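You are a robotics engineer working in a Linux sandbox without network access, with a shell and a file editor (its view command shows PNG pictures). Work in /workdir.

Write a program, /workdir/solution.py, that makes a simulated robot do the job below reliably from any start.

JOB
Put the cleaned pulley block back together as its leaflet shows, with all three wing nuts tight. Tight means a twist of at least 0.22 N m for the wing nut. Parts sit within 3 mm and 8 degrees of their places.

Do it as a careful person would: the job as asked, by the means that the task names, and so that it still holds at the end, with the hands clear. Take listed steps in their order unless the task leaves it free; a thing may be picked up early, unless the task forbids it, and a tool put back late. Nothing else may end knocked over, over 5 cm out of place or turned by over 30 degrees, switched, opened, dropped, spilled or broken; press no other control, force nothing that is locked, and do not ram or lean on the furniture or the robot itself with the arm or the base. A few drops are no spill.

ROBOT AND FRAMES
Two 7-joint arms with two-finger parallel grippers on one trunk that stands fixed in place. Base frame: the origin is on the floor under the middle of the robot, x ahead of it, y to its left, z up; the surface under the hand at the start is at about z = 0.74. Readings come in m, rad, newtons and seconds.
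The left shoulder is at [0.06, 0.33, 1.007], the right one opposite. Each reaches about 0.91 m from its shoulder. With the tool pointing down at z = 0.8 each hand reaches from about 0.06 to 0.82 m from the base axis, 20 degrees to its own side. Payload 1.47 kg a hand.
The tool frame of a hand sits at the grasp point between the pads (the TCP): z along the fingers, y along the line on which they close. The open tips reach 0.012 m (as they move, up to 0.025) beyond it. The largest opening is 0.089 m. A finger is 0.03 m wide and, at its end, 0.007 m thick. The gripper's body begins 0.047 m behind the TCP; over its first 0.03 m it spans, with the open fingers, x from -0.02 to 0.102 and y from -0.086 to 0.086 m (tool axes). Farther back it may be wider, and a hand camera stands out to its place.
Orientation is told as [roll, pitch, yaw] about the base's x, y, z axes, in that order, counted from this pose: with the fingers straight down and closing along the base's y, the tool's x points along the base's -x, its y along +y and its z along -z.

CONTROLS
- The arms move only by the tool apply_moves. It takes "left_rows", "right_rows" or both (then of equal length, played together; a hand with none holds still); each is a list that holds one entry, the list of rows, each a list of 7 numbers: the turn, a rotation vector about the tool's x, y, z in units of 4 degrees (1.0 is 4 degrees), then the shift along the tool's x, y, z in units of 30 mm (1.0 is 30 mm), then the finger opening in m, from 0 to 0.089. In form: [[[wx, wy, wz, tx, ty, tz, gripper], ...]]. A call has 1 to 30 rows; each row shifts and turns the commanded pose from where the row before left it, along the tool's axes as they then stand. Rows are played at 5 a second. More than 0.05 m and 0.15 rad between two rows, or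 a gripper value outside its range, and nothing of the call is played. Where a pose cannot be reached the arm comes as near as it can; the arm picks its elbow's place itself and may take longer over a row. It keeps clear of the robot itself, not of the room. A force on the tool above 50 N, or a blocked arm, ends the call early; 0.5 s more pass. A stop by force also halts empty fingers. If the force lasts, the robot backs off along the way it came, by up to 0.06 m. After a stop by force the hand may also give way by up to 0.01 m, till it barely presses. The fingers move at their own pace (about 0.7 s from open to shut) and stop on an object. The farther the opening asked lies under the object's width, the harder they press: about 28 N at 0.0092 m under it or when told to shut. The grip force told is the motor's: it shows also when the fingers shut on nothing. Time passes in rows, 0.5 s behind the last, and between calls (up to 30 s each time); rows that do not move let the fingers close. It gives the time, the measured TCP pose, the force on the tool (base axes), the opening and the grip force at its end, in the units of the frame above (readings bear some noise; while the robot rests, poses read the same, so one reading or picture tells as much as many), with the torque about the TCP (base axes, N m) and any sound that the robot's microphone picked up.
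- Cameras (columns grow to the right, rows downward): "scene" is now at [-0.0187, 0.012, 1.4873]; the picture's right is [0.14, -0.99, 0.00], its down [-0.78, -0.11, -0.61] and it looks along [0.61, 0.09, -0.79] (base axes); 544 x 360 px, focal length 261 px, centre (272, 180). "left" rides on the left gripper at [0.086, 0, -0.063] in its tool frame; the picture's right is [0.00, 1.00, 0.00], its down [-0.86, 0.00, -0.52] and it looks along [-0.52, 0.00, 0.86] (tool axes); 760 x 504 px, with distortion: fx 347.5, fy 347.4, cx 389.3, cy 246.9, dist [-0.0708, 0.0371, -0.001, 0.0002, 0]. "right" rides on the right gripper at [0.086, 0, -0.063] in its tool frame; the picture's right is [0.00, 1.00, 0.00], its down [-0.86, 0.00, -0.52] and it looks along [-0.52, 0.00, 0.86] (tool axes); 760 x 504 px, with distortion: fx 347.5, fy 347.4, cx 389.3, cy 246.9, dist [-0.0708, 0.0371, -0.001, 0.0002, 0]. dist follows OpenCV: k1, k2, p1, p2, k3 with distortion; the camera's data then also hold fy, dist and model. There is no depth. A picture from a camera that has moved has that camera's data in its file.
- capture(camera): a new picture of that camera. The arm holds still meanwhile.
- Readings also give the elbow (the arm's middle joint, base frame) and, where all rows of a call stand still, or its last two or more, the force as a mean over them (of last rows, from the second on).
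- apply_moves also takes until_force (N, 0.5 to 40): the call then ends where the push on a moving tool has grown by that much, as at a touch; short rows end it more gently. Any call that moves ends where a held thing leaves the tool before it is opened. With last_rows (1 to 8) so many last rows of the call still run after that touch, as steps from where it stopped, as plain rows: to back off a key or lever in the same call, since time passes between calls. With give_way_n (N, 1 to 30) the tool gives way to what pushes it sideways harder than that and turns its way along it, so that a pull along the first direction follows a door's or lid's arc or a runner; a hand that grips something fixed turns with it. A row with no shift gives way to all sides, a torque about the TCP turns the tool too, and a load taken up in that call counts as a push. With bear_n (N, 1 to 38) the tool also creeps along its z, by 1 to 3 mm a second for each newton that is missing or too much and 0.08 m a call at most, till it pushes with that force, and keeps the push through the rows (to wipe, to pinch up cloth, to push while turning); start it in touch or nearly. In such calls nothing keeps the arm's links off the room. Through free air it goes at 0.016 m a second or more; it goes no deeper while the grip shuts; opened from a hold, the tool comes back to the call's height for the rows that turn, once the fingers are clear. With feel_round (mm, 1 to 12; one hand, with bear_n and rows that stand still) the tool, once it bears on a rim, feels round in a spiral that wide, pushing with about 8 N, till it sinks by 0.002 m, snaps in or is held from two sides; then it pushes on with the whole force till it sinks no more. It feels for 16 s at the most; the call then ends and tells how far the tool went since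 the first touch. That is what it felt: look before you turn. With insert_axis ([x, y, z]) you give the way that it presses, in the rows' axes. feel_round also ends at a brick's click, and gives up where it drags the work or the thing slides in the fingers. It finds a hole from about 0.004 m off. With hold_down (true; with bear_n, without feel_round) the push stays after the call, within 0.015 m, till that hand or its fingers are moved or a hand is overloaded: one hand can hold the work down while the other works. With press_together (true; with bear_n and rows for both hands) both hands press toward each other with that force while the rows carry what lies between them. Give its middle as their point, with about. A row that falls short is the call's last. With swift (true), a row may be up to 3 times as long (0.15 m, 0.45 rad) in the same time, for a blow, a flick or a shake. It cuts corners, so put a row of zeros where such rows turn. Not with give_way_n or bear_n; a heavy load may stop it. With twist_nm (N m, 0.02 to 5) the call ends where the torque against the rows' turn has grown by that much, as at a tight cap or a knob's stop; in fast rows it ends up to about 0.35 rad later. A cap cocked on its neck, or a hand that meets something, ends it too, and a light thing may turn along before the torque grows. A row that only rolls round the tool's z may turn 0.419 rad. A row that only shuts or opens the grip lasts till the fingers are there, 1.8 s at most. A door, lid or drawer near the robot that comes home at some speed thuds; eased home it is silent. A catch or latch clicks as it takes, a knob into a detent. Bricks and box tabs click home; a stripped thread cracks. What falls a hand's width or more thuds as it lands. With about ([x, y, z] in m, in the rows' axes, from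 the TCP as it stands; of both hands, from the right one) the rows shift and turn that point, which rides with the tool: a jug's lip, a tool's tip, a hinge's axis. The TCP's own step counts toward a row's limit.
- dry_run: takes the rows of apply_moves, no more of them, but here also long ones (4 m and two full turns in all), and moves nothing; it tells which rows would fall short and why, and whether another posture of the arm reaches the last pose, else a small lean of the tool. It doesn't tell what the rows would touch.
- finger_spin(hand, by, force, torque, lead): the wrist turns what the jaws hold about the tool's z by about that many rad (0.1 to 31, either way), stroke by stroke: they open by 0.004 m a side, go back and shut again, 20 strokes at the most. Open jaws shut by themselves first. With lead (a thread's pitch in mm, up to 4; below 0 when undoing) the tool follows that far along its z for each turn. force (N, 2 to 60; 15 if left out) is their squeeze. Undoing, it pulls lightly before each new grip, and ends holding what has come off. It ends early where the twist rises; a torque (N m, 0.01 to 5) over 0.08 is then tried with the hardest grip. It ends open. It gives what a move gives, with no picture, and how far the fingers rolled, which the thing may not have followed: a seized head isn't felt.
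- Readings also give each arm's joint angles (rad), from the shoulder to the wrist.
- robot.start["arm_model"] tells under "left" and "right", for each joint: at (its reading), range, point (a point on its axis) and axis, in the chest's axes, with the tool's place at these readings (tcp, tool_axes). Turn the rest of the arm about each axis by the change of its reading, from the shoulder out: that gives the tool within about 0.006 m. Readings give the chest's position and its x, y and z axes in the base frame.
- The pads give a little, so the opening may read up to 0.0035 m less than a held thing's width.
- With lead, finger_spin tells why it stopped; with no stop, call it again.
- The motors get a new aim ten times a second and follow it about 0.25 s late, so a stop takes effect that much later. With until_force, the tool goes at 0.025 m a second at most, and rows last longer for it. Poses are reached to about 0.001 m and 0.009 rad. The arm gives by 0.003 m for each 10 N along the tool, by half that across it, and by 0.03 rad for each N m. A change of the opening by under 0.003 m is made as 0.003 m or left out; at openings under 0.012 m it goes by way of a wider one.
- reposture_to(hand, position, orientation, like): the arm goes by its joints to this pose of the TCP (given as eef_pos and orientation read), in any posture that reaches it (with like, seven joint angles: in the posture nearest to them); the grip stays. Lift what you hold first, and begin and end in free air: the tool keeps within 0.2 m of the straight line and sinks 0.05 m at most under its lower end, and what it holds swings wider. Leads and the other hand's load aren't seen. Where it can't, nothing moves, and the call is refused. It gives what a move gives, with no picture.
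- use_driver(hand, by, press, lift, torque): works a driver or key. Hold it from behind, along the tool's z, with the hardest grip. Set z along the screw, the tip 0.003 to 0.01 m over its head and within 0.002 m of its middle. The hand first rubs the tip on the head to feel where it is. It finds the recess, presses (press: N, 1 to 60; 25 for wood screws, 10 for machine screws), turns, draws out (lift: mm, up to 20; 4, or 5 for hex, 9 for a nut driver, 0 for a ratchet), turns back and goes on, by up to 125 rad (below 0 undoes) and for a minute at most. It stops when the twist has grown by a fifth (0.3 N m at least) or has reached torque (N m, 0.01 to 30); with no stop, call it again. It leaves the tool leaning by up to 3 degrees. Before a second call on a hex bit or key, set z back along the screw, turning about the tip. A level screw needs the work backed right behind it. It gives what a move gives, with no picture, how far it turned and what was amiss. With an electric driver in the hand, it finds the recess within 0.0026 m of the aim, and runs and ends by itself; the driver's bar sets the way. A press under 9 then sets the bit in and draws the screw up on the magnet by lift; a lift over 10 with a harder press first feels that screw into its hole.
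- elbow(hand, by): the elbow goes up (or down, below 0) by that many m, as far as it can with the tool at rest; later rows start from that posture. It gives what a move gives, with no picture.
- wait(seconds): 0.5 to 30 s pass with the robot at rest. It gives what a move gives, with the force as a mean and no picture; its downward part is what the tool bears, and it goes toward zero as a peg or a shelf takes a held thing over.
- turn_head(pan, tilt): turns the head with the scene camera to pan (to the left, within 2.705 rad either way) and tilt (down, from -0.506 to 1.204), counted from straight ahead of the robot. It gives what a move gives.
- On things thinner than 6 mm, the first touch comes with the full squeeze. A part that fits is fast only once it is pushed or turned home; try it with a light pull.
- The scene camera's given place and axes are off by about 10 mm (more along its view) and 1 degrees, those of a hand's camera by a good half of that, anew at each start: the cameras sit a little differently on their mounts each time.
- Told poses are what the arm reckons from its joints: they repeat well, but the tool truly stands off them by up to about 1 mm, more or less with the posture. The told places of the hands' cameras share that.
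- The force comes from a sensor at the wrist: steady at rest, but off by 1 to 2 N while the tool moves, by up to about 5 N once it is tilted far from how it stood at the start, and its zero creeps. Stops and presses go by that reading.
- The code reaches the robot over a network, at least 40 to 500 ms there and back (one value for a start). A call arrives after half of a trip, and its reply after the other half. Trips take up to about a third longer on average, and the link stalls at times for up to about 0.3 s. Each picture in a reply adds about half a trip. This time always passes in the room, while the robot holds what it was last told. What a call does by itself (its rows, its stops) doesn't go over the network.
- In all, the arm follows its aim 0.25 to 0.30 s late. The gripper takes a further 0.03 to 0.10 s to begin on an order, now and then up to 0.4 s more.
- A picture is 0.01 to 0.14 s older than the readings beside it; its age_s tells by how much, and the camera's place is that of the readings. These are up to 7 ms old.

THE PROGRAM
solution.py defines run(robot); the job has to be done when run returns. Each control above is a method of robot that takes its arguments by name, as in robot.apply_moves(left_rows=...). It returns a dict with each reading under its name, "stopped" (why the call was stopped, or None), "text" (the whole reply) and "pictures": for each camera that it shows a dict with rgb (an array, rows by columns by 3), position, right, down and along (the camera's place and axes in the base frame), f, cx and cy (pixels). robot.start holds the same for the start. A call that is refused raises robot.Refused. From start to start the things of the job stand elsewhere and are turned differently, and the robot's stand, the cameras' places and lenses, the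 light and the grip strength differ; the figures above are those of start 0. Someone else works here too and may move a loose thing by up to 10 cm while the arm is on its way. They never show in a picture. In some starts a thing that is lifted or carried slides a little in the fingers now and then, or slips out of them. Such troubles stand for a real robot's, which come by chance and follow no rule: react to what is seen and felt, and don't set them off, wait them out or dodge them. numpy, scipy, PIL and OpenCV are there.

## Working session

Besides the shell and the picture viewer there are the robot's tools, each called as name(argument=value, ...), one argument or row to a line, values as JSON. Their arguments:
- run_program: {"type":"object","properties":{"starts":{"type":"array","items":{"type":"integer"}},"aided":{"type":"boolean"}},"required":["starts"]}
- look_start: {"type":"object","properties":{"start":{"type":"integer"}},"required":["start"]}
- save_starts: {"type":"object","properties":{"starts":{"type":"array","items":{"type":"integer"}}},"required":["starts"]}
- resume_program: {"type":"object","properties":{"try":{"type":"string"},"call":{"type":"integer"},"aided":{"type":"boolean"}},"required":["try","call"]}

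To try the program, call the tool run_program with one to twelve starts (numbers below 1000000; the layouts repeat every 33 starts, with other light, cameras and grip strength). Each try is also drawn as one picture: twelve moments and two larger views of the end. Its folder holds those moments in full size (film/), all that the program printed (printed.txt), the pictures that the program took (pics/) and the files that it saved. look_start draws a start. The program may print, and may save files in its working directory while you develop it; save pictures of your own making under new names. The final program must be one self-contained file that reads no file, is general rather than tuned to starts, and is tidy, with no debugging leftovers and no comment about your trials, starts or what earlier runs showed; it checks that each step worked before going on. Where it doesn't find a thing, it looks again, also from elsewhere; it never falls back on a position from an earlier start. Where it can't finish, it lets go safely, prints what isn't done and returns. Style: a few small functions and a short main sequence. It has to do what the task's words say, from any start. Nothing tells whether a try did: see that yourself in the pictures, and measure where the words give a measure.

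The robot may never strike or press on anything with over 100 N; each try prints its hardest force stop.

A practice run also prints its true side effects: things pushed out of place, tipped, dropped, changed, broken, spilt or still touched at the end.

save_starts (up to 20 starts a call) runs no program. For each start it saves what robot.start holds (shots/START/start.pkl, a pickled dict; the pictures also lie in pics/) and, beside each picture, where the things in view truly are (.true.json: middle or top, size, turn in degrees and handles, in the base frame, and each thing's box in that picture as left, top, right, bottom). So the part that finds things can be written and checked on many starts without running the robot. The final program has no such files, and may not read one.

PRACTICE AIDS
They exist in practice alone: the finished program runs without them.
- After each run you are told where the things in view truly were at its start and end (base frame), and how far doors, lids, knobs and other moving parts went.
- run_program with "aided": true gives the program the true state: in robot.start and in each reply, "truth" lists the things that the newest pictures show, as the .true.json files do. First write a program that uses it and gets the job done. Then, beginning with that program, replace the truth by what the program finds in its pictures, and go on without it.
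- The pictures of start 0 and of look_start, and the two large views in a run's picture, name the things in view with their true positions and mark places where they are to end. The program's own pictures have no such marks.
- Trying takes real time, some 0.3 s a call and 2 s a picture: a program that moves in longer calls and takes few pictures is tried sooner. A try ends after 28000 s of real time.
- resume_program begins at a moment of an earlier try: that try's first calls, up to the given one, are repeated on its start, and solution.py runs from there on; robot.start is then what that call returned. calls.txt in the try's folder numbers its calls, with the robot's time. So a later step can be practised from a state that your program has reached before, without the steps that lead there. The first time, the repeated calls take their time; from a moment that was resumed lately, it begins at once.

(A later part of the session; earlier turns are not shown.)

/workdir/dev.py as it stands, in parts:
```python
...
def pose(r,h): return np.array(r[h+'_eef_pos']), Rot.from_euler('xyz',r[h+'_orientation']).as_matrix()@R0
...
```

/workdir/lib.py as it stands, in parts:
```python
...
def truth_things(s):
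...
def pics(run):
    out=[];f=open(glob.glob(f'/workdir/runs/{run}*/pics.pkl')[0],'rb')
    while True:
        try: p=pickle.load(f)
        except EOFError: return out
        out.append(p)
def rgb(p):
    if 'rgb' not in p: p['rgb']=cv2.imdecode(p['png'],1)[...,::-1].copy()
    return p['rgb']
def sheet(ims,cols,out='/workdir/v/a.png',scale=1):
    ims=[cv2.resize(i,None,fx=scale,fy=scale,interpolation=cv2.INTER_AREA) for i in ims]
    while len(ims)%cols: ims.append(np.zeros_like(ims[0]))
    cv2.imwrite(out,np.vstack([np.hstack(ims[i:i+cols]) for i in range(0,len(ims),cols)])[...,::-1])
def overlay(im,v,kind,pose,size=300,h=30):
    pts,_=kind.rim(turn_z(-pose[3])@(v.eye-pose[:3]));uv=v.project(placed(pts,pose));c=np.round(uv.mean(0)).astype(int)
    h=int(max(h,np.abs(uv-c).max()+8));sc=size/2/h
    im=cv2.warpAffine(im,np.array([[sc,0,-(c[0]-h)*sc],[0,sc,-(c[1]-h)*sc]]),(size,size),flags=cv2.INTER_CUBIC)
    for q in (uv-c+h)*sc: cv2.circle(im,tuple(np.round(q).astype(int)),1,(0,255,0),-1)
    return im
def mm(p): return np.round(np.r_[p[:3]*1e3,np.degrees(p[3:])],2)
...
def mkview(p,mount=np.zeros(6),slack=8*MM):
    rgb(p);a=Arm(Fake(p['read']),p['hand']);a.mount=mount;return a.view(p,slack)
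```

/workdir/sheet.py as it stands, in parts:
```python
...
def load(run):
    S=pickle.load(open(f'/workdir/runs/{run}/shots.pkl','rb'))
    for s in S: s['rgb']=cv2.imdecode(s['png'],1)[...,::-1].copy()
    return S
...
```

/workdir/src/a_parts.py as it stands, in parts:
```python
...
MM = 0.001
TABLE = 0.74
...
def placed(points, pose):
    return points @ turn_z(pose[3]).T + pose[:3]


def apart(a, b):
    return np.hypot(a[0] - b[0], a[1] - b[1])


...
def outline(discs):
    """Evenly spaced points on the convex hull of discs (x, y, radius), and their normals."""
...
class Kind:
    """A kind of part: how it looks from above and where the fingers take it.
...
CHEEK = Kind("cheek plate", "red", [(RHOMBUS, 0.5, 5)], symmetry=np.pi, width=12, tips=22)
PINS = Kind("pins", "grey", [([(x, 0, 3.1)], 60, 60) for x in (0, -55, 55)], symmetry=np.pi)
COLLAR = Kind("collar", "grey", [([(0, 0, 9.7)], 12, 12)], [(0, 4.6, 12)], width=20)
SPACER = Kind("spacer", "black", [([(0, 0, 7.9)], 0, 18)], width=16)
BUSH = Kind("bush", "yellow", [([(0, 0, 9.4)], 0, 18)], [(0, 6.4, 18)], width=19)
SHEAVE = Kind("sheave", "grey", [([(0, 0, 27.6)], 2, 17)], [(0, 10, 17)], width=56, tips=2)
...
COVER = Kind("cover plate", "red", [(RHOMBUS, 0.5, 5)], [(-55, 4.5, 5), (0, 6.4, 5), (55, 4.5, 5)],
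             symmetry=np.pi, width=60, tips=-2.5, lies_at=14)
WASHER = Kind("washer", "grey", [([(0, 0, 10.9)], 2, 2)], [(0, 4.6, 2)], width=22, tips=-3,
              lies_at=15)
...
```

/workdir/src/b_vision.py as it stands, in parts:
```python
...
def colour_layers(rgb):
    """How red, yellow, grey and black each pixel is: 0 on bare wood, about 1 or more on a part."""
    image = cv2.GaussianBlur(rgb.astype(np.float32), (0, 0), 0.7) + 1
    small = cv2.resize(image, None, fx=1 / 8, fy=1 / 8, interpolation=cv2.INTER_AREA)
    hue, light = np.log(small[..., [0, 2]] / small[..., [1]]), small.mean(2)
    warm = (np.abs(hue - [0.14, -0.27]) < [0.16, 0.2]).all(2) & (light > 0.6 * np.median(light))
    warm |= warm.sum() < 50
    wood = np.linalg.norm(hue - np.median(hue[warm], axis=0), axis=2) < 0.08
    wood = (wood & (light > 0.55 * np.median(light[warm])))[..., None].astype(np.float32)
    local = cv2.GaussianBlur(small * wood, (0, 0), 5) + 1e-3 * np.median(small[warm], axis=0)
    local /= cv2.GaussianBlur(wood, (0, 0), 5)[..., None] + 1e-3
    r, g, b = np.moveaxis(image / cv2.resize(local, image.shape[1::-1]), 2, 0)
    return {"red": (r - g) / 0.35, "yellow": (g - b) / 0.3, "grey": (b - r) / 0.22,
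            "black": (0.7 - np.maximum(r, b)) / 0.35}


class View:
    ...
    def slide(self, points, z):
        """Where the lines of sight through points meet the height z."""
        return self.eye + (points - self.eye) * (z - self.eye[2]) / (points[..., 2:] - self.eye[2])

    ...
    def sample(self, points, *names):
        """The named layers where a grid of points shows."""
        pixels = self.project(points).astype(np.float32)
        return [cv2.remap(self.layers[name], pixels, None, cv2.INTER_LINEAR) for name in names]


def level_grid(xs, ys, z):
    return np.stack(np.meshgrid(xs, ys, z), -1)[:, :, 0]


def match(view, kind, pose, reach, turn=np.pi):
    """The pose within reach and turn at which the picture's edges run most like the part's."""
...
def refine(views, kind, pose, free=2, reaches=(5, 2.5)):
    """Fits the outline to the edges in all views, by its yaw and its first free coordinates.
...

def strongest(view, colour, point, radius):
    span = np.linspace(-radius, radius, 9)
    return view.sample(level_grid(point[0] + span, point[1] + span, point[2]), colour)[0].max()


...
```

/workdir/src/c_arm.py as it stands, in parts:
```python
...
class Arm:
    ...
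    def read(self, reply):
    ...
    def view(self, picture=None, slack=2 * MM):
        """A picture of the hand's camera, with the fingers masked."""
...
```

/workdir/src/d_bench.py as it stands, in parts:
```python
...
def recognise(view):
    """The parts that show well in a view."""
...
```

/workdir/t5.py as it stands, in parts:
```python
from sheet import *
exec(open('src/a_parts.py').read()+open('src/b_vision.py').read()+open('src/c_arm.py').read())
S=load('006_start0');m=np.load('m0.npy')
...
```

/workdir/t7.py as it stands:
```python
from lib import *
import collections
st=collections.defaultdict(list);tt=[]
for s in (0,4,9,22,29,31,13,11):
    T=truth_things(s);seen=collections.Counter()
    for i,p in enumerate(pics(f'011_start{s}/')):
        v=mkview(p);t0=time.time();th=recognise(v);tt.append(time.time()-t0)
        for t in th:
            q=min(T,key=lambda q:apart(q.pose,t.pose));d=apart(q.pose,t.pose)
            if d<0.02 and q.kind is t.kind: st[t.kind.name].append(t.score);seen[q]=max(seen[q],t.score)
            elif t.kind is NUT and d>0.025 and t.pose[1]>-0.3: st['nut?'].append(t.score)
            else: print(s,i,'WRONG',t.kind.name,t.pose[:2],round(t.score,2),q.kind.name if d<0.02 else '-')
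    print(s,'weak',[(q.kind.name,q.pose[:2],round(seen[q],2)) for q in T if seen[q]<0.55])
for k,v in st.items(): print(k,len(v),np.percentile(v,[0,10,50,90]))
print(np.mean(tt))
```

```bash
cd /workdir && sed -i "s#glob.glob(f'/workdir/runs/{run}\*/pics.pkl')\[0\]#(glob.glob(f'/workdir/runs/{run}/pics.pkl')+glob.glob(f'/workdir/runs/{run}*/pics.pkl'))[0]#" lib.py && sed -i "s#011_start{s}/#011_start{s}#" t7.py && ls runs && time python3 t7.py
```

```text
003_start4
004_start0
005_start0
006_start0
007_start0
008_start0
009_start0
010_start0
011_start0
011_start11
011_start13
011_start22
011_start29
011_start31
011_start4
011_start9
0 0 WRONG washer [ 0.65 -0.01] 0.37 -
0 0 WRONG collar [0.71 0.12] 0.95 washer
0 0 WRONG spacer [0.69 0.16] 0.59 washer
0 1 WRONG spacer [0.52 0.06] 0.5 -
0 1 WRONG spacer [0.69 0.15] 0.43 washer
0 2 WRONG wing nut [0.56 0.12] 0.46 spacer
0 2 WRONG wing nut [0.35 0.21] 0.48 spacer
0 2 WRONG spacer [0.53 0.44] 0.42 -
0 3 WRONG wing nut [0.71 0.12] 0.31 washer
0 3 WRONG wing nut [0.56 0.12] 0.44 spacer
0 3 WRONG wing nut [0.35 0.21] 0.49 spacer
0 5 WRONG spacer [0.58 0.35] 0.62 bush
0 5 WRONG spacer [0.53 0.45] 0.53 -
0 6 WRONG washer [ 0.65 -0.02] 0.34 -
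0 6 WRONG spacer [ 0.54 -0.18] 0.49 -
0 6 WRONG spacer [ 0.64 -0.12] 0.46 -
0 7 WRONG spacer [ 0.61 -0.16] 0.49 -
0 7 WRONG spacer [ 0.63 -0.16] 0.34 -
0 7 WRONG spacer [ 0.69 -0.12] 0.67 -
0 8 WRONG spacer [ 0.66 -0.5 ] 0.34 -
0 8 WRONG spacer [ 0.58 -0.43] 0.8 -
0 8 WRONG spacer [ 0.59 -0.22] 0.68 -
0 8 WRONG spacer [ 0.7  -0.16] 0.36 -
0 8 WRONG spacer [ 0.63 -0.18] 0.35 -
0 8 WRONG spacer [ 0.69 -0.13] 0.55 -
0 9 WRONG spacer [ 0.56 -0.35] 0.31 -
0 weak []
4 0 WRONG collar [0.78 0.06] 0.86 -
4 0 WRONG washer [0.69 0.09] 0.45 -
4 0 WRONG washer [0.7  0.16] 0.38 -
4 1 WRONG wing nut [ 0.56 -0.02] 0.36 spacer
4 2 WRONG cover plate [0.66 0.12] 0.51 cheek plate
4 2 WRONG spacer [0.52 0.24] 0.54 -
4 2 WRONG spacer [0.53 0.34] 0.54 -
4 3 WRONG cover plate [0.66 0.12] 0.51 cheek plate
4 3 WRONG middle plate [0.26 0.29] 0.34 -
4 3 WRONG washer [0.7  0.13] 0.35 -
4 3 WRONG washer [0.71 0.18] 0.36 -
4 3 WRONG wing nut [0.75 0.22] 0.39 -
4 5 WRONG spacer [0.53 0.34] 0.54 -
4 7 WRONG spacer [ 0.67 -0.3 ] 0.56 -
4 7 WRONG spacer [ 0.7  -0.22] 0.37 -
4 8 WRONG spacer [ 0.75 -0.3 ] 0.57 -
4 8 WRONG spacer [ 0.54 -0.16] 0.66 -
4 9 WRONG spacer [ 0.75 -0.29] 0.4 -
4 9 WRONG spacer [ 0.67 -0.3 ] 0.48 -
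4 9 WRONG spacer [ 0.76 -0.23] 0.41 -
4 weak []
9 0 WRONG collar [0.69 0.12] 0.93 washer
9 1 WRONG wing nut [0.41 0.05] 0.47 spacer
9 1 WRONG washer [0.56 0.22] 0.38 -
9 1 WRONG washer [0.59 0.29] 0.34 -
9 2 WRONG spacer [0.48 0.24] 0.78 bush
9 5 WRONG wing nut [0.51 0.4 ] 0.43 spacer
9 6 WRONG spacer [ 0.71 -0.12] 0.6 -
9 7 WRONG spacer [ 0.79 -0.14] 0.54 -
9 7 WRONG spacer [ 0.76 -0.13] 0.42 -
9 7 WRONG spacer [ 0.81 -0.08] 0.42 -
9 8 WRONG spacer [ 0.66 -0.46] 0.48 -
9 8 WRONG spacer [ 0.58 -0.38] 0.79 -
9 8 WRONG spacer [ 0.57 -0.17] 0.65 -
9 8 WRONG spacer [ 0.77 -0.13] 0.36 -
9 9 WRONG spacer [ 0.52 -0.32] 0.49 -
9 weak []
22 0 WRONG collar [ 0.72 -0.03] 0.69 spacer
22 0 WRONG middle plate [0.26 0.05] 0.32 -
22 0 WRONG collar [0.74 0.14] 0.94 washer
22 0 WRONG spacer [0.72 0.18] 0.55 washer
22 1 WRONG wing nut [ 0.72 -0.03] 0.37 spacer
22 1 WRONG wing nut [0.51 0.13] 0.41 spacer
22 1 WRONG washer [0.6  0.25] 0.39 -
22 1 WRONG spacer [0.72 0.18] 0.41 washer
22 1 WRONG spacer [0.6  0.27] 0.49 -
22 2 WRONG collar [0.51 0.12] 0.75 spacer
22 3 WRONG washer [0.61 0.23] 0.34 -
22 3 WRONG washer [0.62 0.28] 0.34 -
22 6 WRONG wing nut [ 0.74 -0.03] 0.34 spacer
22 6 WRONG spacer [ 0.73 -0.18] 0.5 -
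22 7 WRONG wing nut [ 0.73 -0.03] 0.34 spacer
22 7 WRONG spacer [ 0.72 -0.18] 0.62 -
22 7 WRONG spacer [ 0.81 -0.1 ] 0.52 -
22 7 WRONG spacer [ 0.65 -0.02] 0.69 -
22 8 WRONG collar [ 0.71 -0.41] 0.35 -
22 8 WRONG spacer [ 0.71 -0.46] 0.32 -
22 8 WRONG spacer [ 0.63 -0.39] 0.71 -
22 8 WRONG spacer [ 0.66 -0.12] 0.64 -
22 8 WRONG spacer [ 0.8  -0.12] 0.57 -
22 9 WRONG spacer [ 0.72 -0.16] 0.35 -
22 weak []
29 0 WRONG middle plate [0.23 0.11] 0.34 -
29 0 WRONG wing nut [0.65 0.09] 0.44 spacer
29 0 WRONG spacer [0.74 0.2 ] 0.52 washer
29 1 WRONG collar [0.75 0.22] 0.95 washer
29 1 WRONG spacer [0.38 0.2 ] 0.34 -
29 1 WRONG spacer [0.74 0.2 ] 0.4 washer
29 1 WRONG spacer [0.73 0.25] 0.45 washer
29 2 WRONG spacer [0.35 0.33] 0.45 -
29 3 WRONG middle plate [0.23 0.23] 0.35 -
29 3 WRONG collar [0.75 0.22] 0.9 washer
29 4 WRONG wing nut [0.73 0.51] 0.42 spacer
29 6 WRONG spacer [ 0.66 -0.08] 0.53 -
29 6 WRONG spacer [ 0.74 -0.08] 0.37 -
29 6 WRONG spacer [ 0.74 -0.05] 0.51 -
29 7 WRONG spacer [ 0.62 -0.32] 0.72 -
29 7 WRONG spacer [ 0.75 -0.08] 0.55 -
29 8 WRONG spacer [ 0.71 -0.4 ] 0.37 -
29 8 WRONG spacer [ 0.7  -0.34] 0.89 -
29 8 WRONG spacer [ 0.63 -0.33] 0.9 -
29 8 WRONG spacer [ 0.64 -0.12] 0.64 -
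29 9 WRONG collar [ 0.7  -0.35] 0.57 -
29 9 WRONG spacer [ 0.56 -0.39] 0.59 -
29 9 WRONG spacer [ 0.62 -0.33] 0.82 -
29 9 WRONG spacer [ 0.55 -0.26] 0.58 -
29 weak []
31 0 WRONG washer [0.59 0.16] 0.35 -
31 0 WRONG collar [0.69 0.16] 0.95 washer
31 0 WRONG spacer [0.45 0.26] 0.34 -
31 1 WRONG collar [0.69 0.16] 0.96 washer
31 1 WRONG washer [0.57 0.21] 0.35 -
31 1 WRONG spacer [0.68 0.14] 0.43 washer
31 1 WRONG spacer [0.51 0.16] 0.47 -
31 1 WRONG spacer [0.67 0.19] 0.4 washer
31 2 WRONG cover plate [0.58 0.12] 0.48 cheek plate
31 2 WRONG wing nut [0.64 0.17] 0.38 spacer
31 2 WRONG spacer [0.51 0.18] 0.49 -
31 2 WRONG spacer [0.61 0.24] 0.65 bush
31 2 WRONG spacer [0.46 0.27] 0.41 -
31 2 WRONG spacer [0.66 0.41] 0.82 bush
31 3 WRONG cover plate [0.57 0.13] 0.5 cheek plate
31 3 WRONG wing nut [0.64 0.17] 0.46 spacer
31 3 WRONG washer [0.6  0.18] 0.35 -
31 5 WRONG spacer [0.46 0.29] 0.5 -
31 5 WRONG spacer [0.62 0.34] 0.53 -
31 6 WRONG spacer [ 0.72 -0.16] 0.44 -
31 6 WRONG spacer [ 0.64 -0.15] 0.57 -
31 6 WRONG spacer [ 0.74 -0.1 ] 0.43 -
31 6 WRONG spacer [ 0.74 -0.09] 0.43 -
31 7 WRONG spacer [ 0.73 -0.16] 0.63 -
31 7 WRONG spacer [0.57 0.01] 0.66 -
31 8 WRONG spacer [ 0.66 -0.46] 0.32 -
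31 8 WRONG spacer [ 0.58 -0.39] 0.82 -
31 8 WRONG spacer [ 0.71 -0.14] 0.34 -
31 9 WRONG spacer [ 0.51 -0.45] 0.46 -
31 9 WRONG spacer [ 0.51 -0.31] 0.5 -
31 9 WRONG spacer [ 0.73 -0.18] 0.57 -
31 weak []
13 0 WRONG collar [0.73 0.07] 0.96 washer
13 1 WRONG cover plate [0.44 0.  ] 0.77 cheek plate
13 1 WRONG wing nut [0.54 0.01] 0.39 spacer
13 2 WRONG spacer [0.5  0.29] 0.52 -
13 3 WRONG middle plate [0.25 0.28] 0.33 -
13 5 WRONG wing nut [0.71 0.29] 0.41 spacer
13 5 WRONG spacer [0.5  0.29] 0.53 -
13 6 WRONG middle plate [ 0.25 -0.12] 0.31 -
13 6 WRONG wing nut [0.55 0.01] 0.33 spacer
13 7 WRONG collar [0.54 0.01] 0.81 spacer
13 7 WRONG spacer [ 0.65 -0.28] 0.5 -
13 7 WRONG spacer [ 0.68 -0.2 ] 0.39 -
13 7 WRONG spacer [ 0.56 -0.13] 0.61 -
13 8 WRONG spacer [ 0.71 -0.27] 0.3 -
13 8 WRONG spacer [ 0.56 -0.13] 0.63 -
13 9 WRONG spacer [ 0.66 -0.27] 0.59 -
13 9 WRONG spacer [ 0.75 -0.27] 0.45 -
13 9 WRONG spacer [ 0.75 -0.23] 0.48 -
13 weak [('washer', array([0.73, 0.07]), 0)]
11 0 WRONG middle plate [0.26 0.12] 0.35 -
11 0 WRONG collar [0.73 0.2 ] 0.92 -
11 0 WRONG spacer [0.7  0.13] 0.6 washer
11 0 WRONG spacer [0.71 0.18] 0.53 -
11 1 WRONG collar [0.72 0.2 ] 0.94 -
11 1 WRONG spacer [ 0.54 -0.01] 0.55 wing nut
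11 1 WRONG spacer [0.72 0.19] 0.47 -
11 1 WRONG spacer [0.74 0.24] 0.32 washer
11 2 WRONG washer [0.72 0.19] 0.99 -
11 2 WRONG spacer [0.5  0.14] 0.55 wing nut
11 3 WRONG wing nut [0.65 0.19] 0.41 spacer
11 3 WRONG collar [0.73 0.19] 0.89 -
11 3 WRONG spacer [0.72 0.23] 0.55 washer
11 4 WRONG washer [0.65 0.37] 0.43 -
11 5 WRONG washer [0.62 0.5 ] 0.41 -
11 5 WRONG spacer [0.5  0.38] 0.53 -
11 5 WRONG spacer [0.53 0.47] 0.5 -
11 6 WRONG cover plate [ 0.7  -0.08] 0.82 -
11 6 WRONG middle plate [ 0.27 -0.06] 0.32 -
11 6 WRONG spacer [ 0.65 -0.11] 0.36 -
11 6 WRONG spacer [ 0.68 -0.1 ] 0.42 -
11 6 WRONG spacer [ 0.67 -0.07] 0.4 -
11 7 WRONG spacer [ 0.62 -0.32] 0.73 -
11 7 WRONG spacer [ 0.66 -0.09] 0.43 -
11 7 WRONG spacer [ 0.68 -0.09] 0.32 -
11 7 WRONG spacer [ 0.55 -0.01] 0.63 wing nut
11 8 WRONG spacer [ 0.56 -0.39] 0.63 -
11 8 WRONG spacer [ 0.7  -0.34] 0.86 -
11 8 WRONG spacer [ 0.62 -0.33] 0.92 -
11 8 WRONG spacer [ 0.63 -0.27] 0.45 -
11 8 WRONG spacer [ 0.57 -0.27] 0.62 -
11 8 WRONG spacer [ 0.66 -0.15] 0.54 -
11 8 WRONG spacer [ 0.66 -0.12] 0.63 -
11 9 WRONG collar [ 0.69 -0.35] 0.57 -
11 9 WRONG spacer [ 0.55 -0.39] 0.61 -
11 9 WRONG spacer [ 0.61 -0.33] 0.85 -
11 9 WRONG spacer [ 0.62 -0.27] 0.54 -
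11 9 WRONG spacer [ 0.55 -0.27] 0.63 -
11 9 WRONG spacer [ 0.65 -0.12] 0.41 -
11 weak []
cheek plate 24 [0.7  0.79 0.9  0.95]
hook 24 [0.68 0.75 0.96 0.97]
collar 43 [0.93 0.96 0.98 0.99]
sheave 43 [0.89 0.91 0.96 0.98]
washer 56 [0.94 0.97 0.98 0.99]
wing nut 30 [0.7  0.81 0.89 0.91]
spacer 51 [0.84 0.93 0.96 0.97]
bush 49 [0.46 0.55 0.72 0.86]
nut? 66 [0.3  0.34 0.86 0.91]
cover plate 13 [0.66 0.67 0.92 0.94]
middle plate 20 [0.72 0.87 0.97 0.98]
0.30340167582035066
real	0m26.004s
user	0m48.949s
sys	0m0.438s
```

View /workdir/start0/pics/000_scene.png

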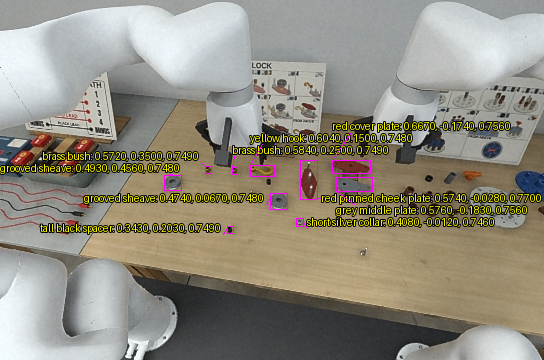

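```bash
cd /workdir && cat > t8.py <<'E'
from lib import *
ims=[]
for s in (0,4,9,22,29,31,13,11):
    T=truth_things(s)
    for i,p in enumerate(pics(f'011_start{s}')):
        v=mkview(p)
        for t in recognise(v):
            if t.kind in (COLLAR,WASHER) and t.score>0.6:
                q=min(T,key=lambda q:apart(q.pose,t.pose));d=apart(q.pose,t.pose)
                im=overlay(rgb(p),v,t.kind,t.pose,130,24)
                cv2.putText(im,f'{t.kind.name[0]} {q.kind.name[0] if d<.02 else "-"} {t.score:.2f}',(2,12),0,0.45,(255,0,0),1);ims.append(im)
sheet(ims[:96],12)
E
python3 t8.py
```

```text
(no output)
```

View /workdir/v/a.png

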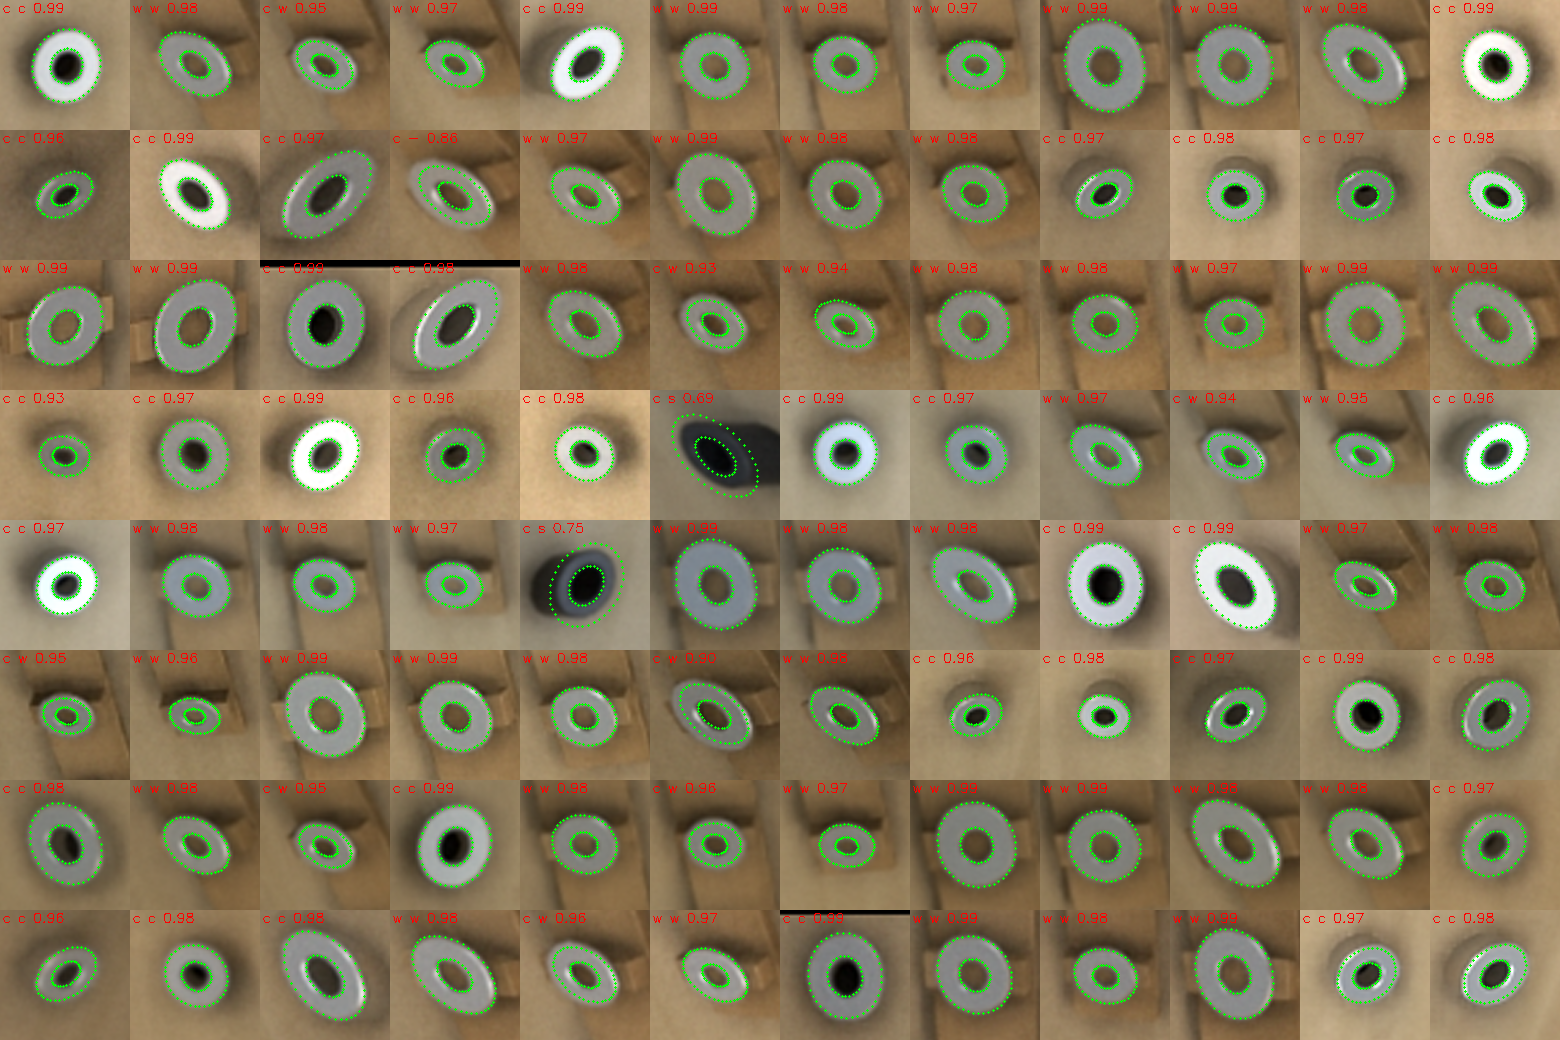

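```bash
cd /workdir && cat > t8.py <<'E'
from lib import *
ims=[]
for s in (0,4,9,22,29,31,13,11):
    T=truth_things(s)
    for i,p in enumerate(pics(f'011_start{s}')):
        v=mkview(p)
        for t in recognise(v):
            q=min(T,key=lambda q:apart(q.pose,t.pose));d=apart(q.pose,t.pose)
            if t.kind is SPACER and t.score>0.66:
                im=overlay(rgb(p),v,t.kind,t.pose,130,24)
                ring=placed(np.c_[outline([(0,0,6)])[0],np.full(28,0.018)],t.pose)
                g,b=v.sample(ring[None],'grey','black')
                r=refine([v],SPACER,t.pose)
                cv2.putText(im,f'{q.kind.name[0] if d<.02 else "-"} {t.score:.2f} {r.score:.2f}',(2,12),0,0.45,(255,0,0),1)
                cv2.putText(im,f'{g.mean():.2f} {b.mean():.2f}',(2,124),0,0.45,(0,0,255),1);ims.append(im)
sheet(ims[:96],12)
E
python3 t8.py
```

```text
(no output)
```

View /workdir/v/a.png

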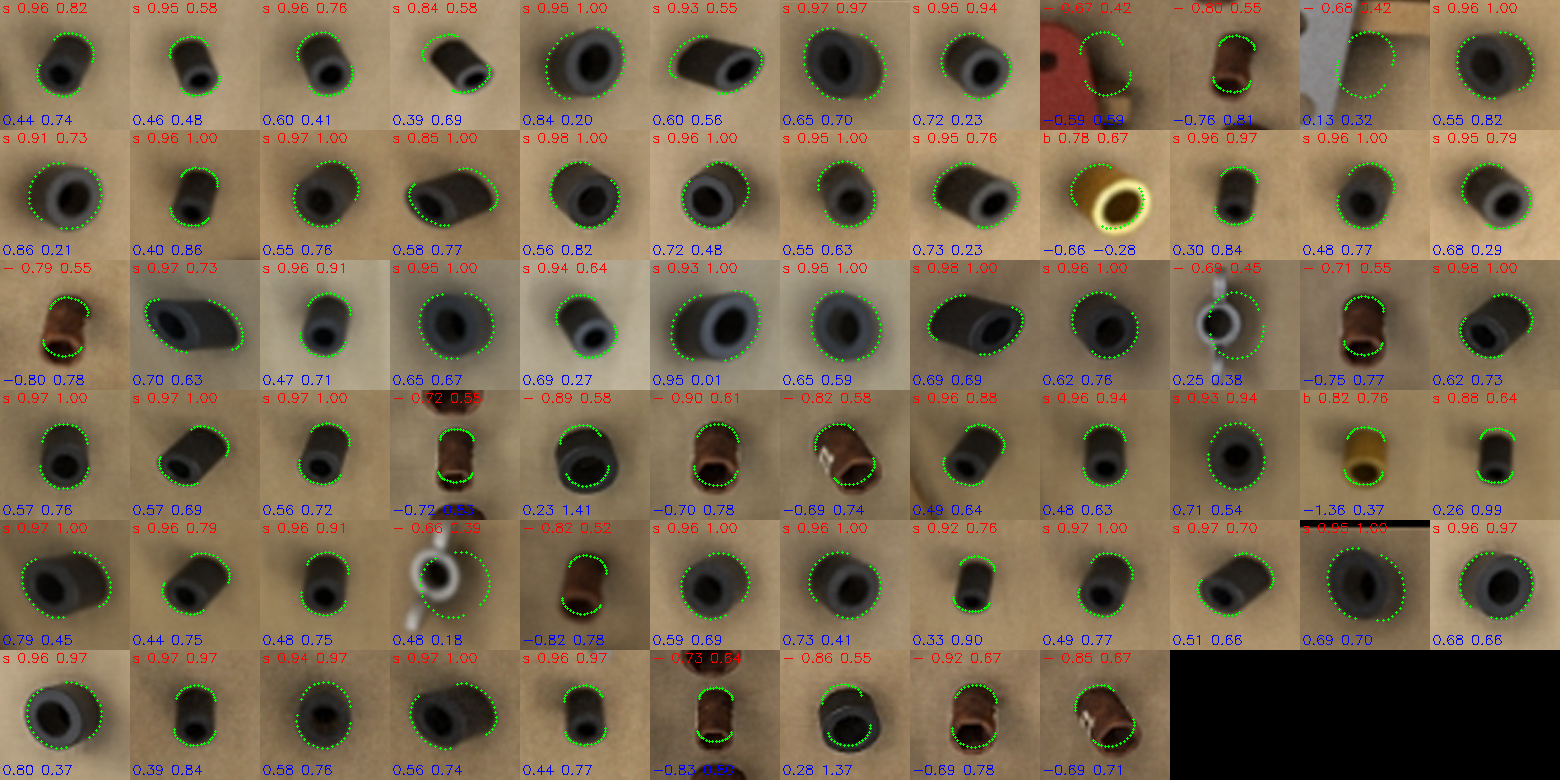

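```bash
cd /workdir && python3 - <<'E'
import re
s=open('src/b_vision.py').read()
s=s.replace('"black": (0.7 - np.maximum(r, b)) / 0.35}','"black": (0.7 - r) / 0.35}')
open('src/b_vision.py','w').write(s)
E
cat > t9.py <<'E'
from lib import *
P=pics('010_start0');block,ms,*_=pickle.load(open(glob.glob('runs/010*/state.pkl')[0],'rb'))
ims=[]
for p in P:
    if p['n'] in (85,102,138,155,173,193,210,227,236):
        v=mkview(p,ms[p['hand']=='right'][0],2*MM)
        t0=time.time();a=match(v,PINS,block,0.012,0.15);t1=time.time();b=refine([v],PINS,a.pose,2,(2.5,2))
        w=match(v,PINS,block,0.11)
        print(p['n'],p['hand'],mm(a.pose),round(a.score,2),mm(b.pose),round(b.score,2),'wide',mm(w.pose),round(w.score,2),round(t1-t0,2),round(time.time()-t1,2))
        ims.append(overlay(rgb(p),v,PINS,b.pose,450,130))
sheet(ims,3)
E
python3 t9.py
```

```text
85 right [429.83 -80.64 740.     0.08] 0.83 [429.67 -80.06 740.    -0.56] 0.8 wide [429.83 -80.64 740.     0.08] 0.83 0.02 6.46
102 right [430.33 -80.64 740.    -0.66] 0.94 [429.83 -80.24 740.    -0.4 ] 0.92 wide [430.33 -80.64 740.    -0.66] 0.94 0.02 6.35
138 left [431.33 -80.14 740.     0.08] 0.64 [431.06 -80.3  740.     0.34] 0.88 wide [431.33 -80.14 740.     0.08] 0.64 0.02 6.03
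155 left [430.83 -80.14 740.    -0.66] 0.9 [430.9  -80.16 740.    -0.06] 0.8 wide [430.83 -80.14 740.    -0.66] 0.9 0.02 5.88
173 right [429.83 -81.14 740.     0.08] 0.79 [429.79 -80.81 740.    -0.45] 0.85 wide [429.83 -81.14 740.     0.08] 0.79 0.02 5.79
193 left [430.83 -80.14 740.    -0.66] 0.8 [430.64 -80.09 740.    -0.42] 0.72 wide [430.83 -80.14 740.    -0.66] 0.8 0.02 5.83
210 left [430.83 -80.14 740.     0.08] 0.79 [430.6  -80.2  740.    -0.29] 0.86 wide [430.83 -80.14 740.     0.08] 0.79 0.02 5.78
227 left [430.83 -80.14 740.    -0.66] 0.63 [430.68 -80.5  740.     0.01] 0.89 wide [430.83 -80.14 740.    -0.66] 0.63 0.02 5.84
236 left [430.83 -79.64 740.    -1.39] 0.64 [430.61 -79.93 740.    -0.38] 0.91 wide [430.83 -79.64 740.    -1.39] 0.64 0.02 5.9
```

View /workdir/v/a.png

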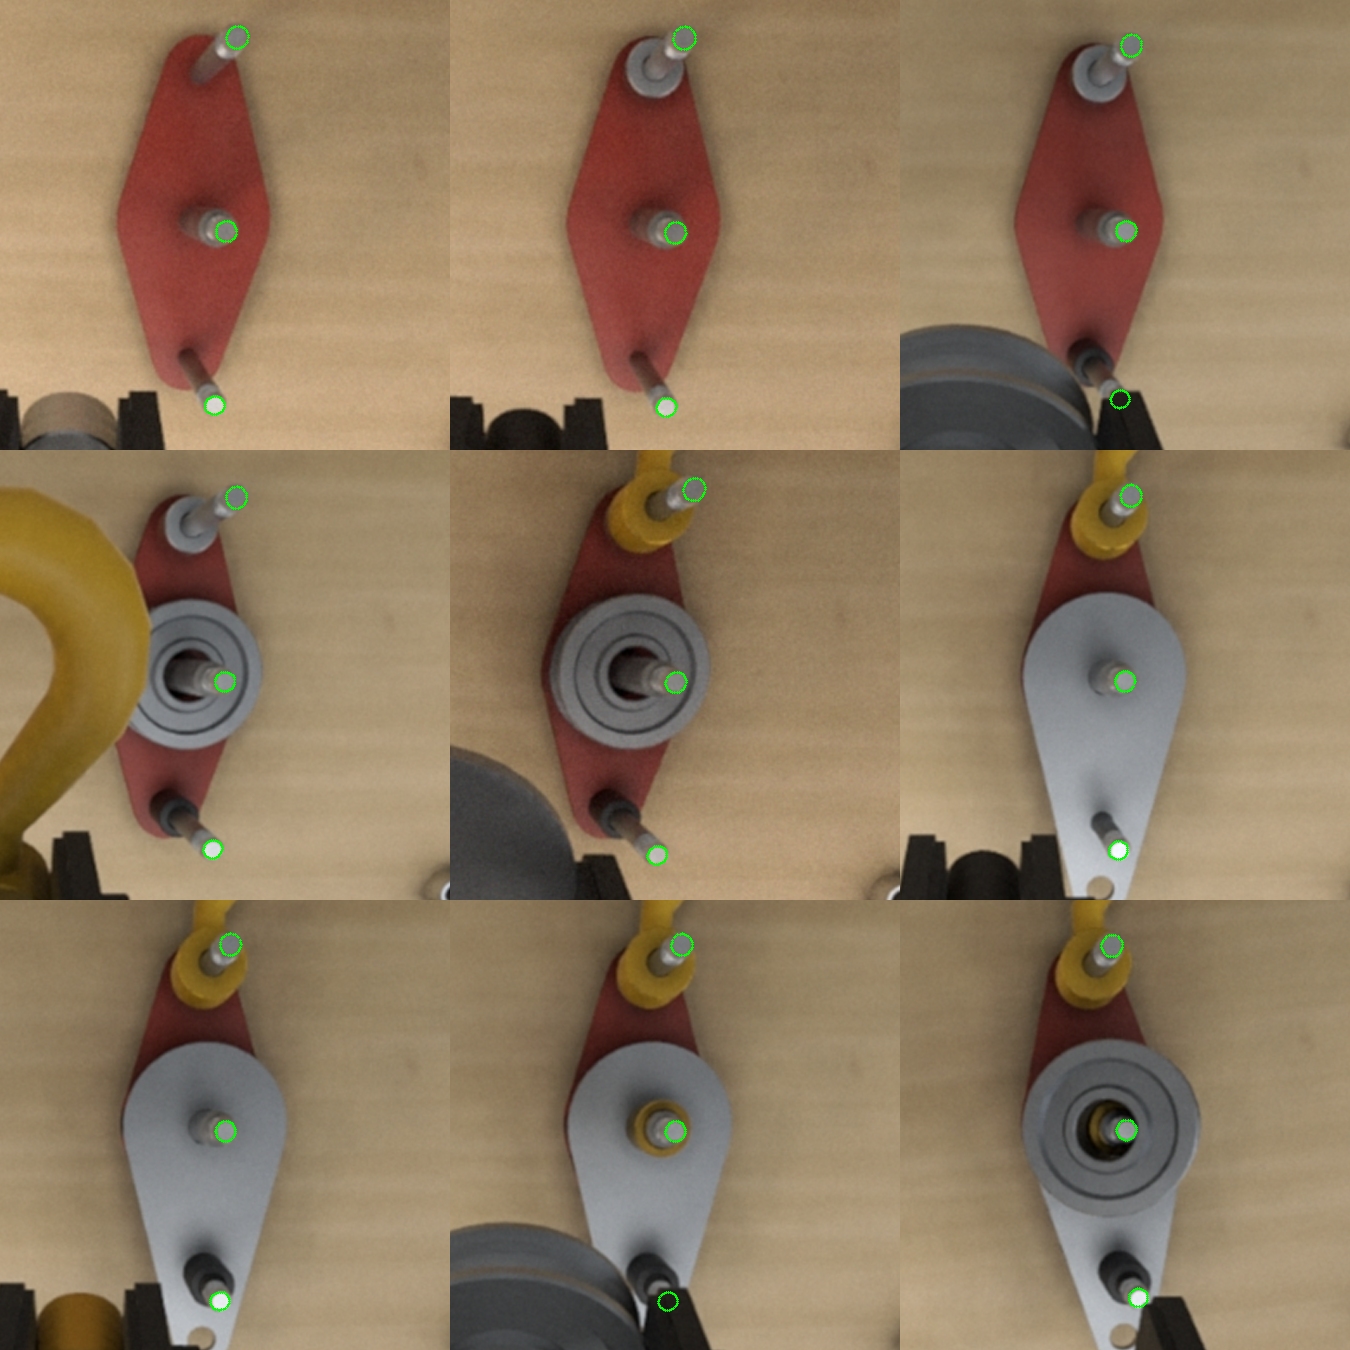

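```bash
cd /workdir && ./lg 010 | grep -E "seen|in hand|seat|gripped" | cut -c1-200; python3 - <<'E'
s=open('src/a_parts.py').read()
s=s.replace('BUSH = Kind("bush", "yellow", [([(0, 0, 9.4)], 0, 18)], [(0, 6.4, 18)], width=19)','BUSH = Kind("bush", "yellow", [([(0, 0, 9.4)], 0, 18)], width=19)')
open('src/a_parts.py','w').write(s)
s=open('src/b_vision.py').read()
i=s.index('def strongest')
s=s[:i]+'''def patch(view, colour, point, radius):
    span = np.linspace(-radius, radius, 9)
    return view.sample(level_grid(point[0] + span, point[1] + span, point[2]), colour)[0]


def plausible(view, thing):
    """Tells apart the things that have much the same outline."""
    top = thing.pose[:3] + [0, 0, thing.kind.top]
    if thing.kind in (CHEEK, COVER):
        pinned = match(view, PINS, np.r_[view.slide(top, TABLE + CHEEK.top)[:2], TABLE, thing.pose[3]],
                       6 * MM, 0.1).score > 0.5
        return pinned == (thing.kind is CHEEK)
    if thing.kind in (COLLAR, WASHER):
        return (patch(view, "black", top, 2 * MM).max() > 0.9) == (thing.kind is COLLAR)
    return thing.kind is not SPACER or patch(view, "grey", top, 5 * MM).mean() > 0.15
'''
open('src/b_vision.py','w').write(s)
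E
sed -i "s/else: print(s,i,'WRONG'/elif t.score>0.6: print(s,i,'WRONG'/" t7.py; python3 t7.py
```

```text
[30] seen cheek plate right lean 0.0 [ 573.47  -27.39  740.   -171.57] [ 573.47  -27.39  740.   -171.57] 0.72 [ 573.61  -27.61  740.   -171.6 ] 0.94
[34] gripped 0.012 [-0.01  0.04  0.8   0.11  0.  ]
[77] seen collar right lean 0.0 [408. -12. 740. -39.] [407.5 -11.5 740.  -39. ] 0.87 [407.48 -11.56 740.   -39.  ] 0.99
[81] gripped 0.0192 [ 0.09 -0.39  1.05 -0.11  0.11]
[83] in hand [-1.18 -0.24  0.    0.  ] 0.82
[87] in hand [-0.91  0.08  0.    0.  ] 1.0
[90] seat True 5 [ 0.71  0.46  5.87  0.11 -0.34]
[94] seen spacer right lean 0.0 [ 343.  203.  740. -127.] [ 344.5  203.   740.  -127. ] 0.81 [ 343.77  203.11  740.   -127.  ] 0.88
[98] gripped 0.016 [ 0.08 -0.23  0.34 -0.    0.11]
[100] in hand [-0.05 -0.17  0.    0.  ] 0.53
[104] in hand [ 0.34 -0.1   0.    0.  ] 0.53
[107] seat True 5 [ 0.51  0.05  5.38  0.04 -0.29]
[112] seen bush left lean 0.0 [572. 350. 740. -41.] [572.5 350.5 740.  -41. ] 0.9 [572.42 350.65 740.   -41.  ] 0.88
[116] gripped 0.0 [ 0.05  0.38 -0.13 -0.21  0.11]
[118] in hand [0. 0. 0. 0.] 0.0
[122] in hand [0. 0. 0. 0.] 0.0
[130] seen sheave left lean 0.0 [474.  67. 740.  86.] [474.92  67.92 740.    86.  ] 0.9 [475.39  67.65 740.    86.  ] 0.99
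[134] gripped 0.056 [ 0.25  0.26  0.26 -0.11 -0.23]
[136] in hand [-0.81 -0.05  0.    0.  ] 0.84
[140] in hand [-0.91 -0.45  0.    0.  ] 0.5
[143] seat True 5 [ 0.11 -0.13  6.44 -0.01  0.17]
[147] seen hook left lean 0.0 [602.25 183.45 740.   273.  ] [603.45 183.45 740.   273.  ] 0.9 [604.17 183.78 740.   271.78] 0.69
[151] gripped 0.024 [ 0.22 -0.2  -0.04  0.01 -0.11]
[153] in hand [0.01 0.22 0.   0.46] 0.4
[157] in hand [-0.16 -0.01  0.    0.42] 0.42
[160] seat False 17 [ 0.53  0.01 17.07 -0.02  0.  ]
[165] seen middle plate right lean 0.0 [ 577.65 -151.54  754.    -93.  ] [ 577.65 -150.34  754.    -93.  ] 0.9 [ 577.24 -150.99  754.    -92.7 ] 0.95
[169] gripped 0.0596 [-0.11  0.1  -0.15  0.11 -0.23]
[171] in hand [ 0.14 -0.02  0.    0.31] 0.89
[175] in hand [-0.04 -0.08  0.    0.45] 0.71
[178] seat True 23 [ 0.53  0.08 22.56 -0.05 -0.29]
[185] seen spacer left lean 0.0 [551. 115. 740. -68.] [552.5 115.5 740.  -68. ] 0.9 [552.01 115.78 740.   -68.  ] 1.0
[189] gripped 0.0156 [-0.11 -0.42  0.4   0.17  0.11]
[191] in hand [0.63 0.14 0.   0.  ] 0.5
[195] in hand [ 0.17 -0.39  0.    0.  ] 0.58
[198] seat False 27 [ 0.84 -0.37 27.36 -0.08 -0.11]
[202] seen bush left lean 0.0 [ 584.  250.  740. -171.] [ 584.5  251.   740.  -171. ] 0.89 [ 584.57  251.17  740.   -171.  ] 0.9
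[206] gripped 0.0184 [-0.13 -0.1   0.34  0.11  0.  ]
[208] in hand [ 0.36 -0.19  0.    0.  ] 0.25
[212] in hand [-0.05 -0.45  0.    0.  ] 0.54
[215] seat True 27 [ 0.44 -0.19 26.8  -0.08  0.11]
[219] seen sheave left lean 0.0 [ 493.  456.  740. -153.] [ 493.    456.92  740.   -153.  ] 0.89 [ 493.24  456.68  740.   -153.  ] 0.97
[223] gripped 0.056 [ 0.32 -0.05  0.58 -0.03  0.  ]
[225] in hand [-0.57 -0.3   0.    0.  ] 0.75
[229] in hand [-0.24 -0.18  0.    0.  ] 0.78
[232] seat True 27 [ 0.2  -1.5  44.7  -0.48  0.  ]
0 weak []
4 7 WRONG spacer [0.59 0.01] 0.63 -
4 8 WRONG spacer [ 0.54 -0.16] 0.69 -
4 8 WRONG spacer [ 0.6  -0.14] 0.64 wing nut
4 weak []
9 7 WRONG spacer [ 0.65 -0.06] 0.64 wing nut
9 8 WRONG spacer [ 0.57 -0.17] 0.7 -
9 weak []
22 0 WRONG collar [ 0.72 -0.03] 0.69 spacer
22 1 WRONG spacer [ 0.65 -0.02] 0.69 -
22 2 WRONG collar [0.51 0.12] 0.75 spacer
22 2 WRONG spacer [0.67 0.25] 0.71 wing nut
22 7 WRONG spacer [ 0.65 -0.02] 0.69 -
22 8 WRONG spacer [ 0.66 -0.12] 0.68 -
22 weak []
29 8 WRONG spacer [ 0.64 -0.12] 0.69 -
29 weak []
31 7 WRONG spacer [0.57 0.01] 0.73 -
31 weak []
13 7 WRONG collar [0.54 0.01] 0.81 spacer
13 7 WRONG spacer [ 0.56 -0.13] 0.64 -
13 8 WRONG spacer [ 0.56 -0.13] 0.67 -
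13 weak []
11 0 WRONG washer [0.73 0.19] 0.96 -
11 1 WRONG washer [0.72 0.2 ] 0.97 -
11 1 WRONG spacer [0.59 0.18] 0.63 -
11 2 WRONG washer [0.72 0.19] 0.99 -
11 2 WRONG spacer [0.59 0.19] 0.62 -
11 3 WRONG washer [0.72 0.19] 0.98 -
11 6 WRONG cover plate [ 0.7  -0.08] 0.82 -
11 7 WRONG spacer [ 0.55 -0.01] 0.67 wing nut
11 8 WRONG spacer [ 0.7  -0.34] 0.86 -
11 weak []
cheek plate 28 [0.54 0.59 0.89 0.94]
hook 24 [0.68 0.75 0.96 0.97]
collar 43 [0.93 0.96 0.98 0.99]
sheave 43 [0.89 0.91 0.96 0.98]
washer 67 [0.94 0.97 0.98 0.99]
wing nut 30 [0.7  0.81 0.89 0.91]
spacer 51 [0.88 0.95 0.97 0.97]
bush 49 [0.66 0.81 0.9  0.94]
nut? 66 [0.3  0.34 0.86 0.91]
cover plate 13 [0.66 0.67 0.92 0.94]
middle plate 20 [0.72 0.87 0.97 0.98]
0.33709356784820554
```

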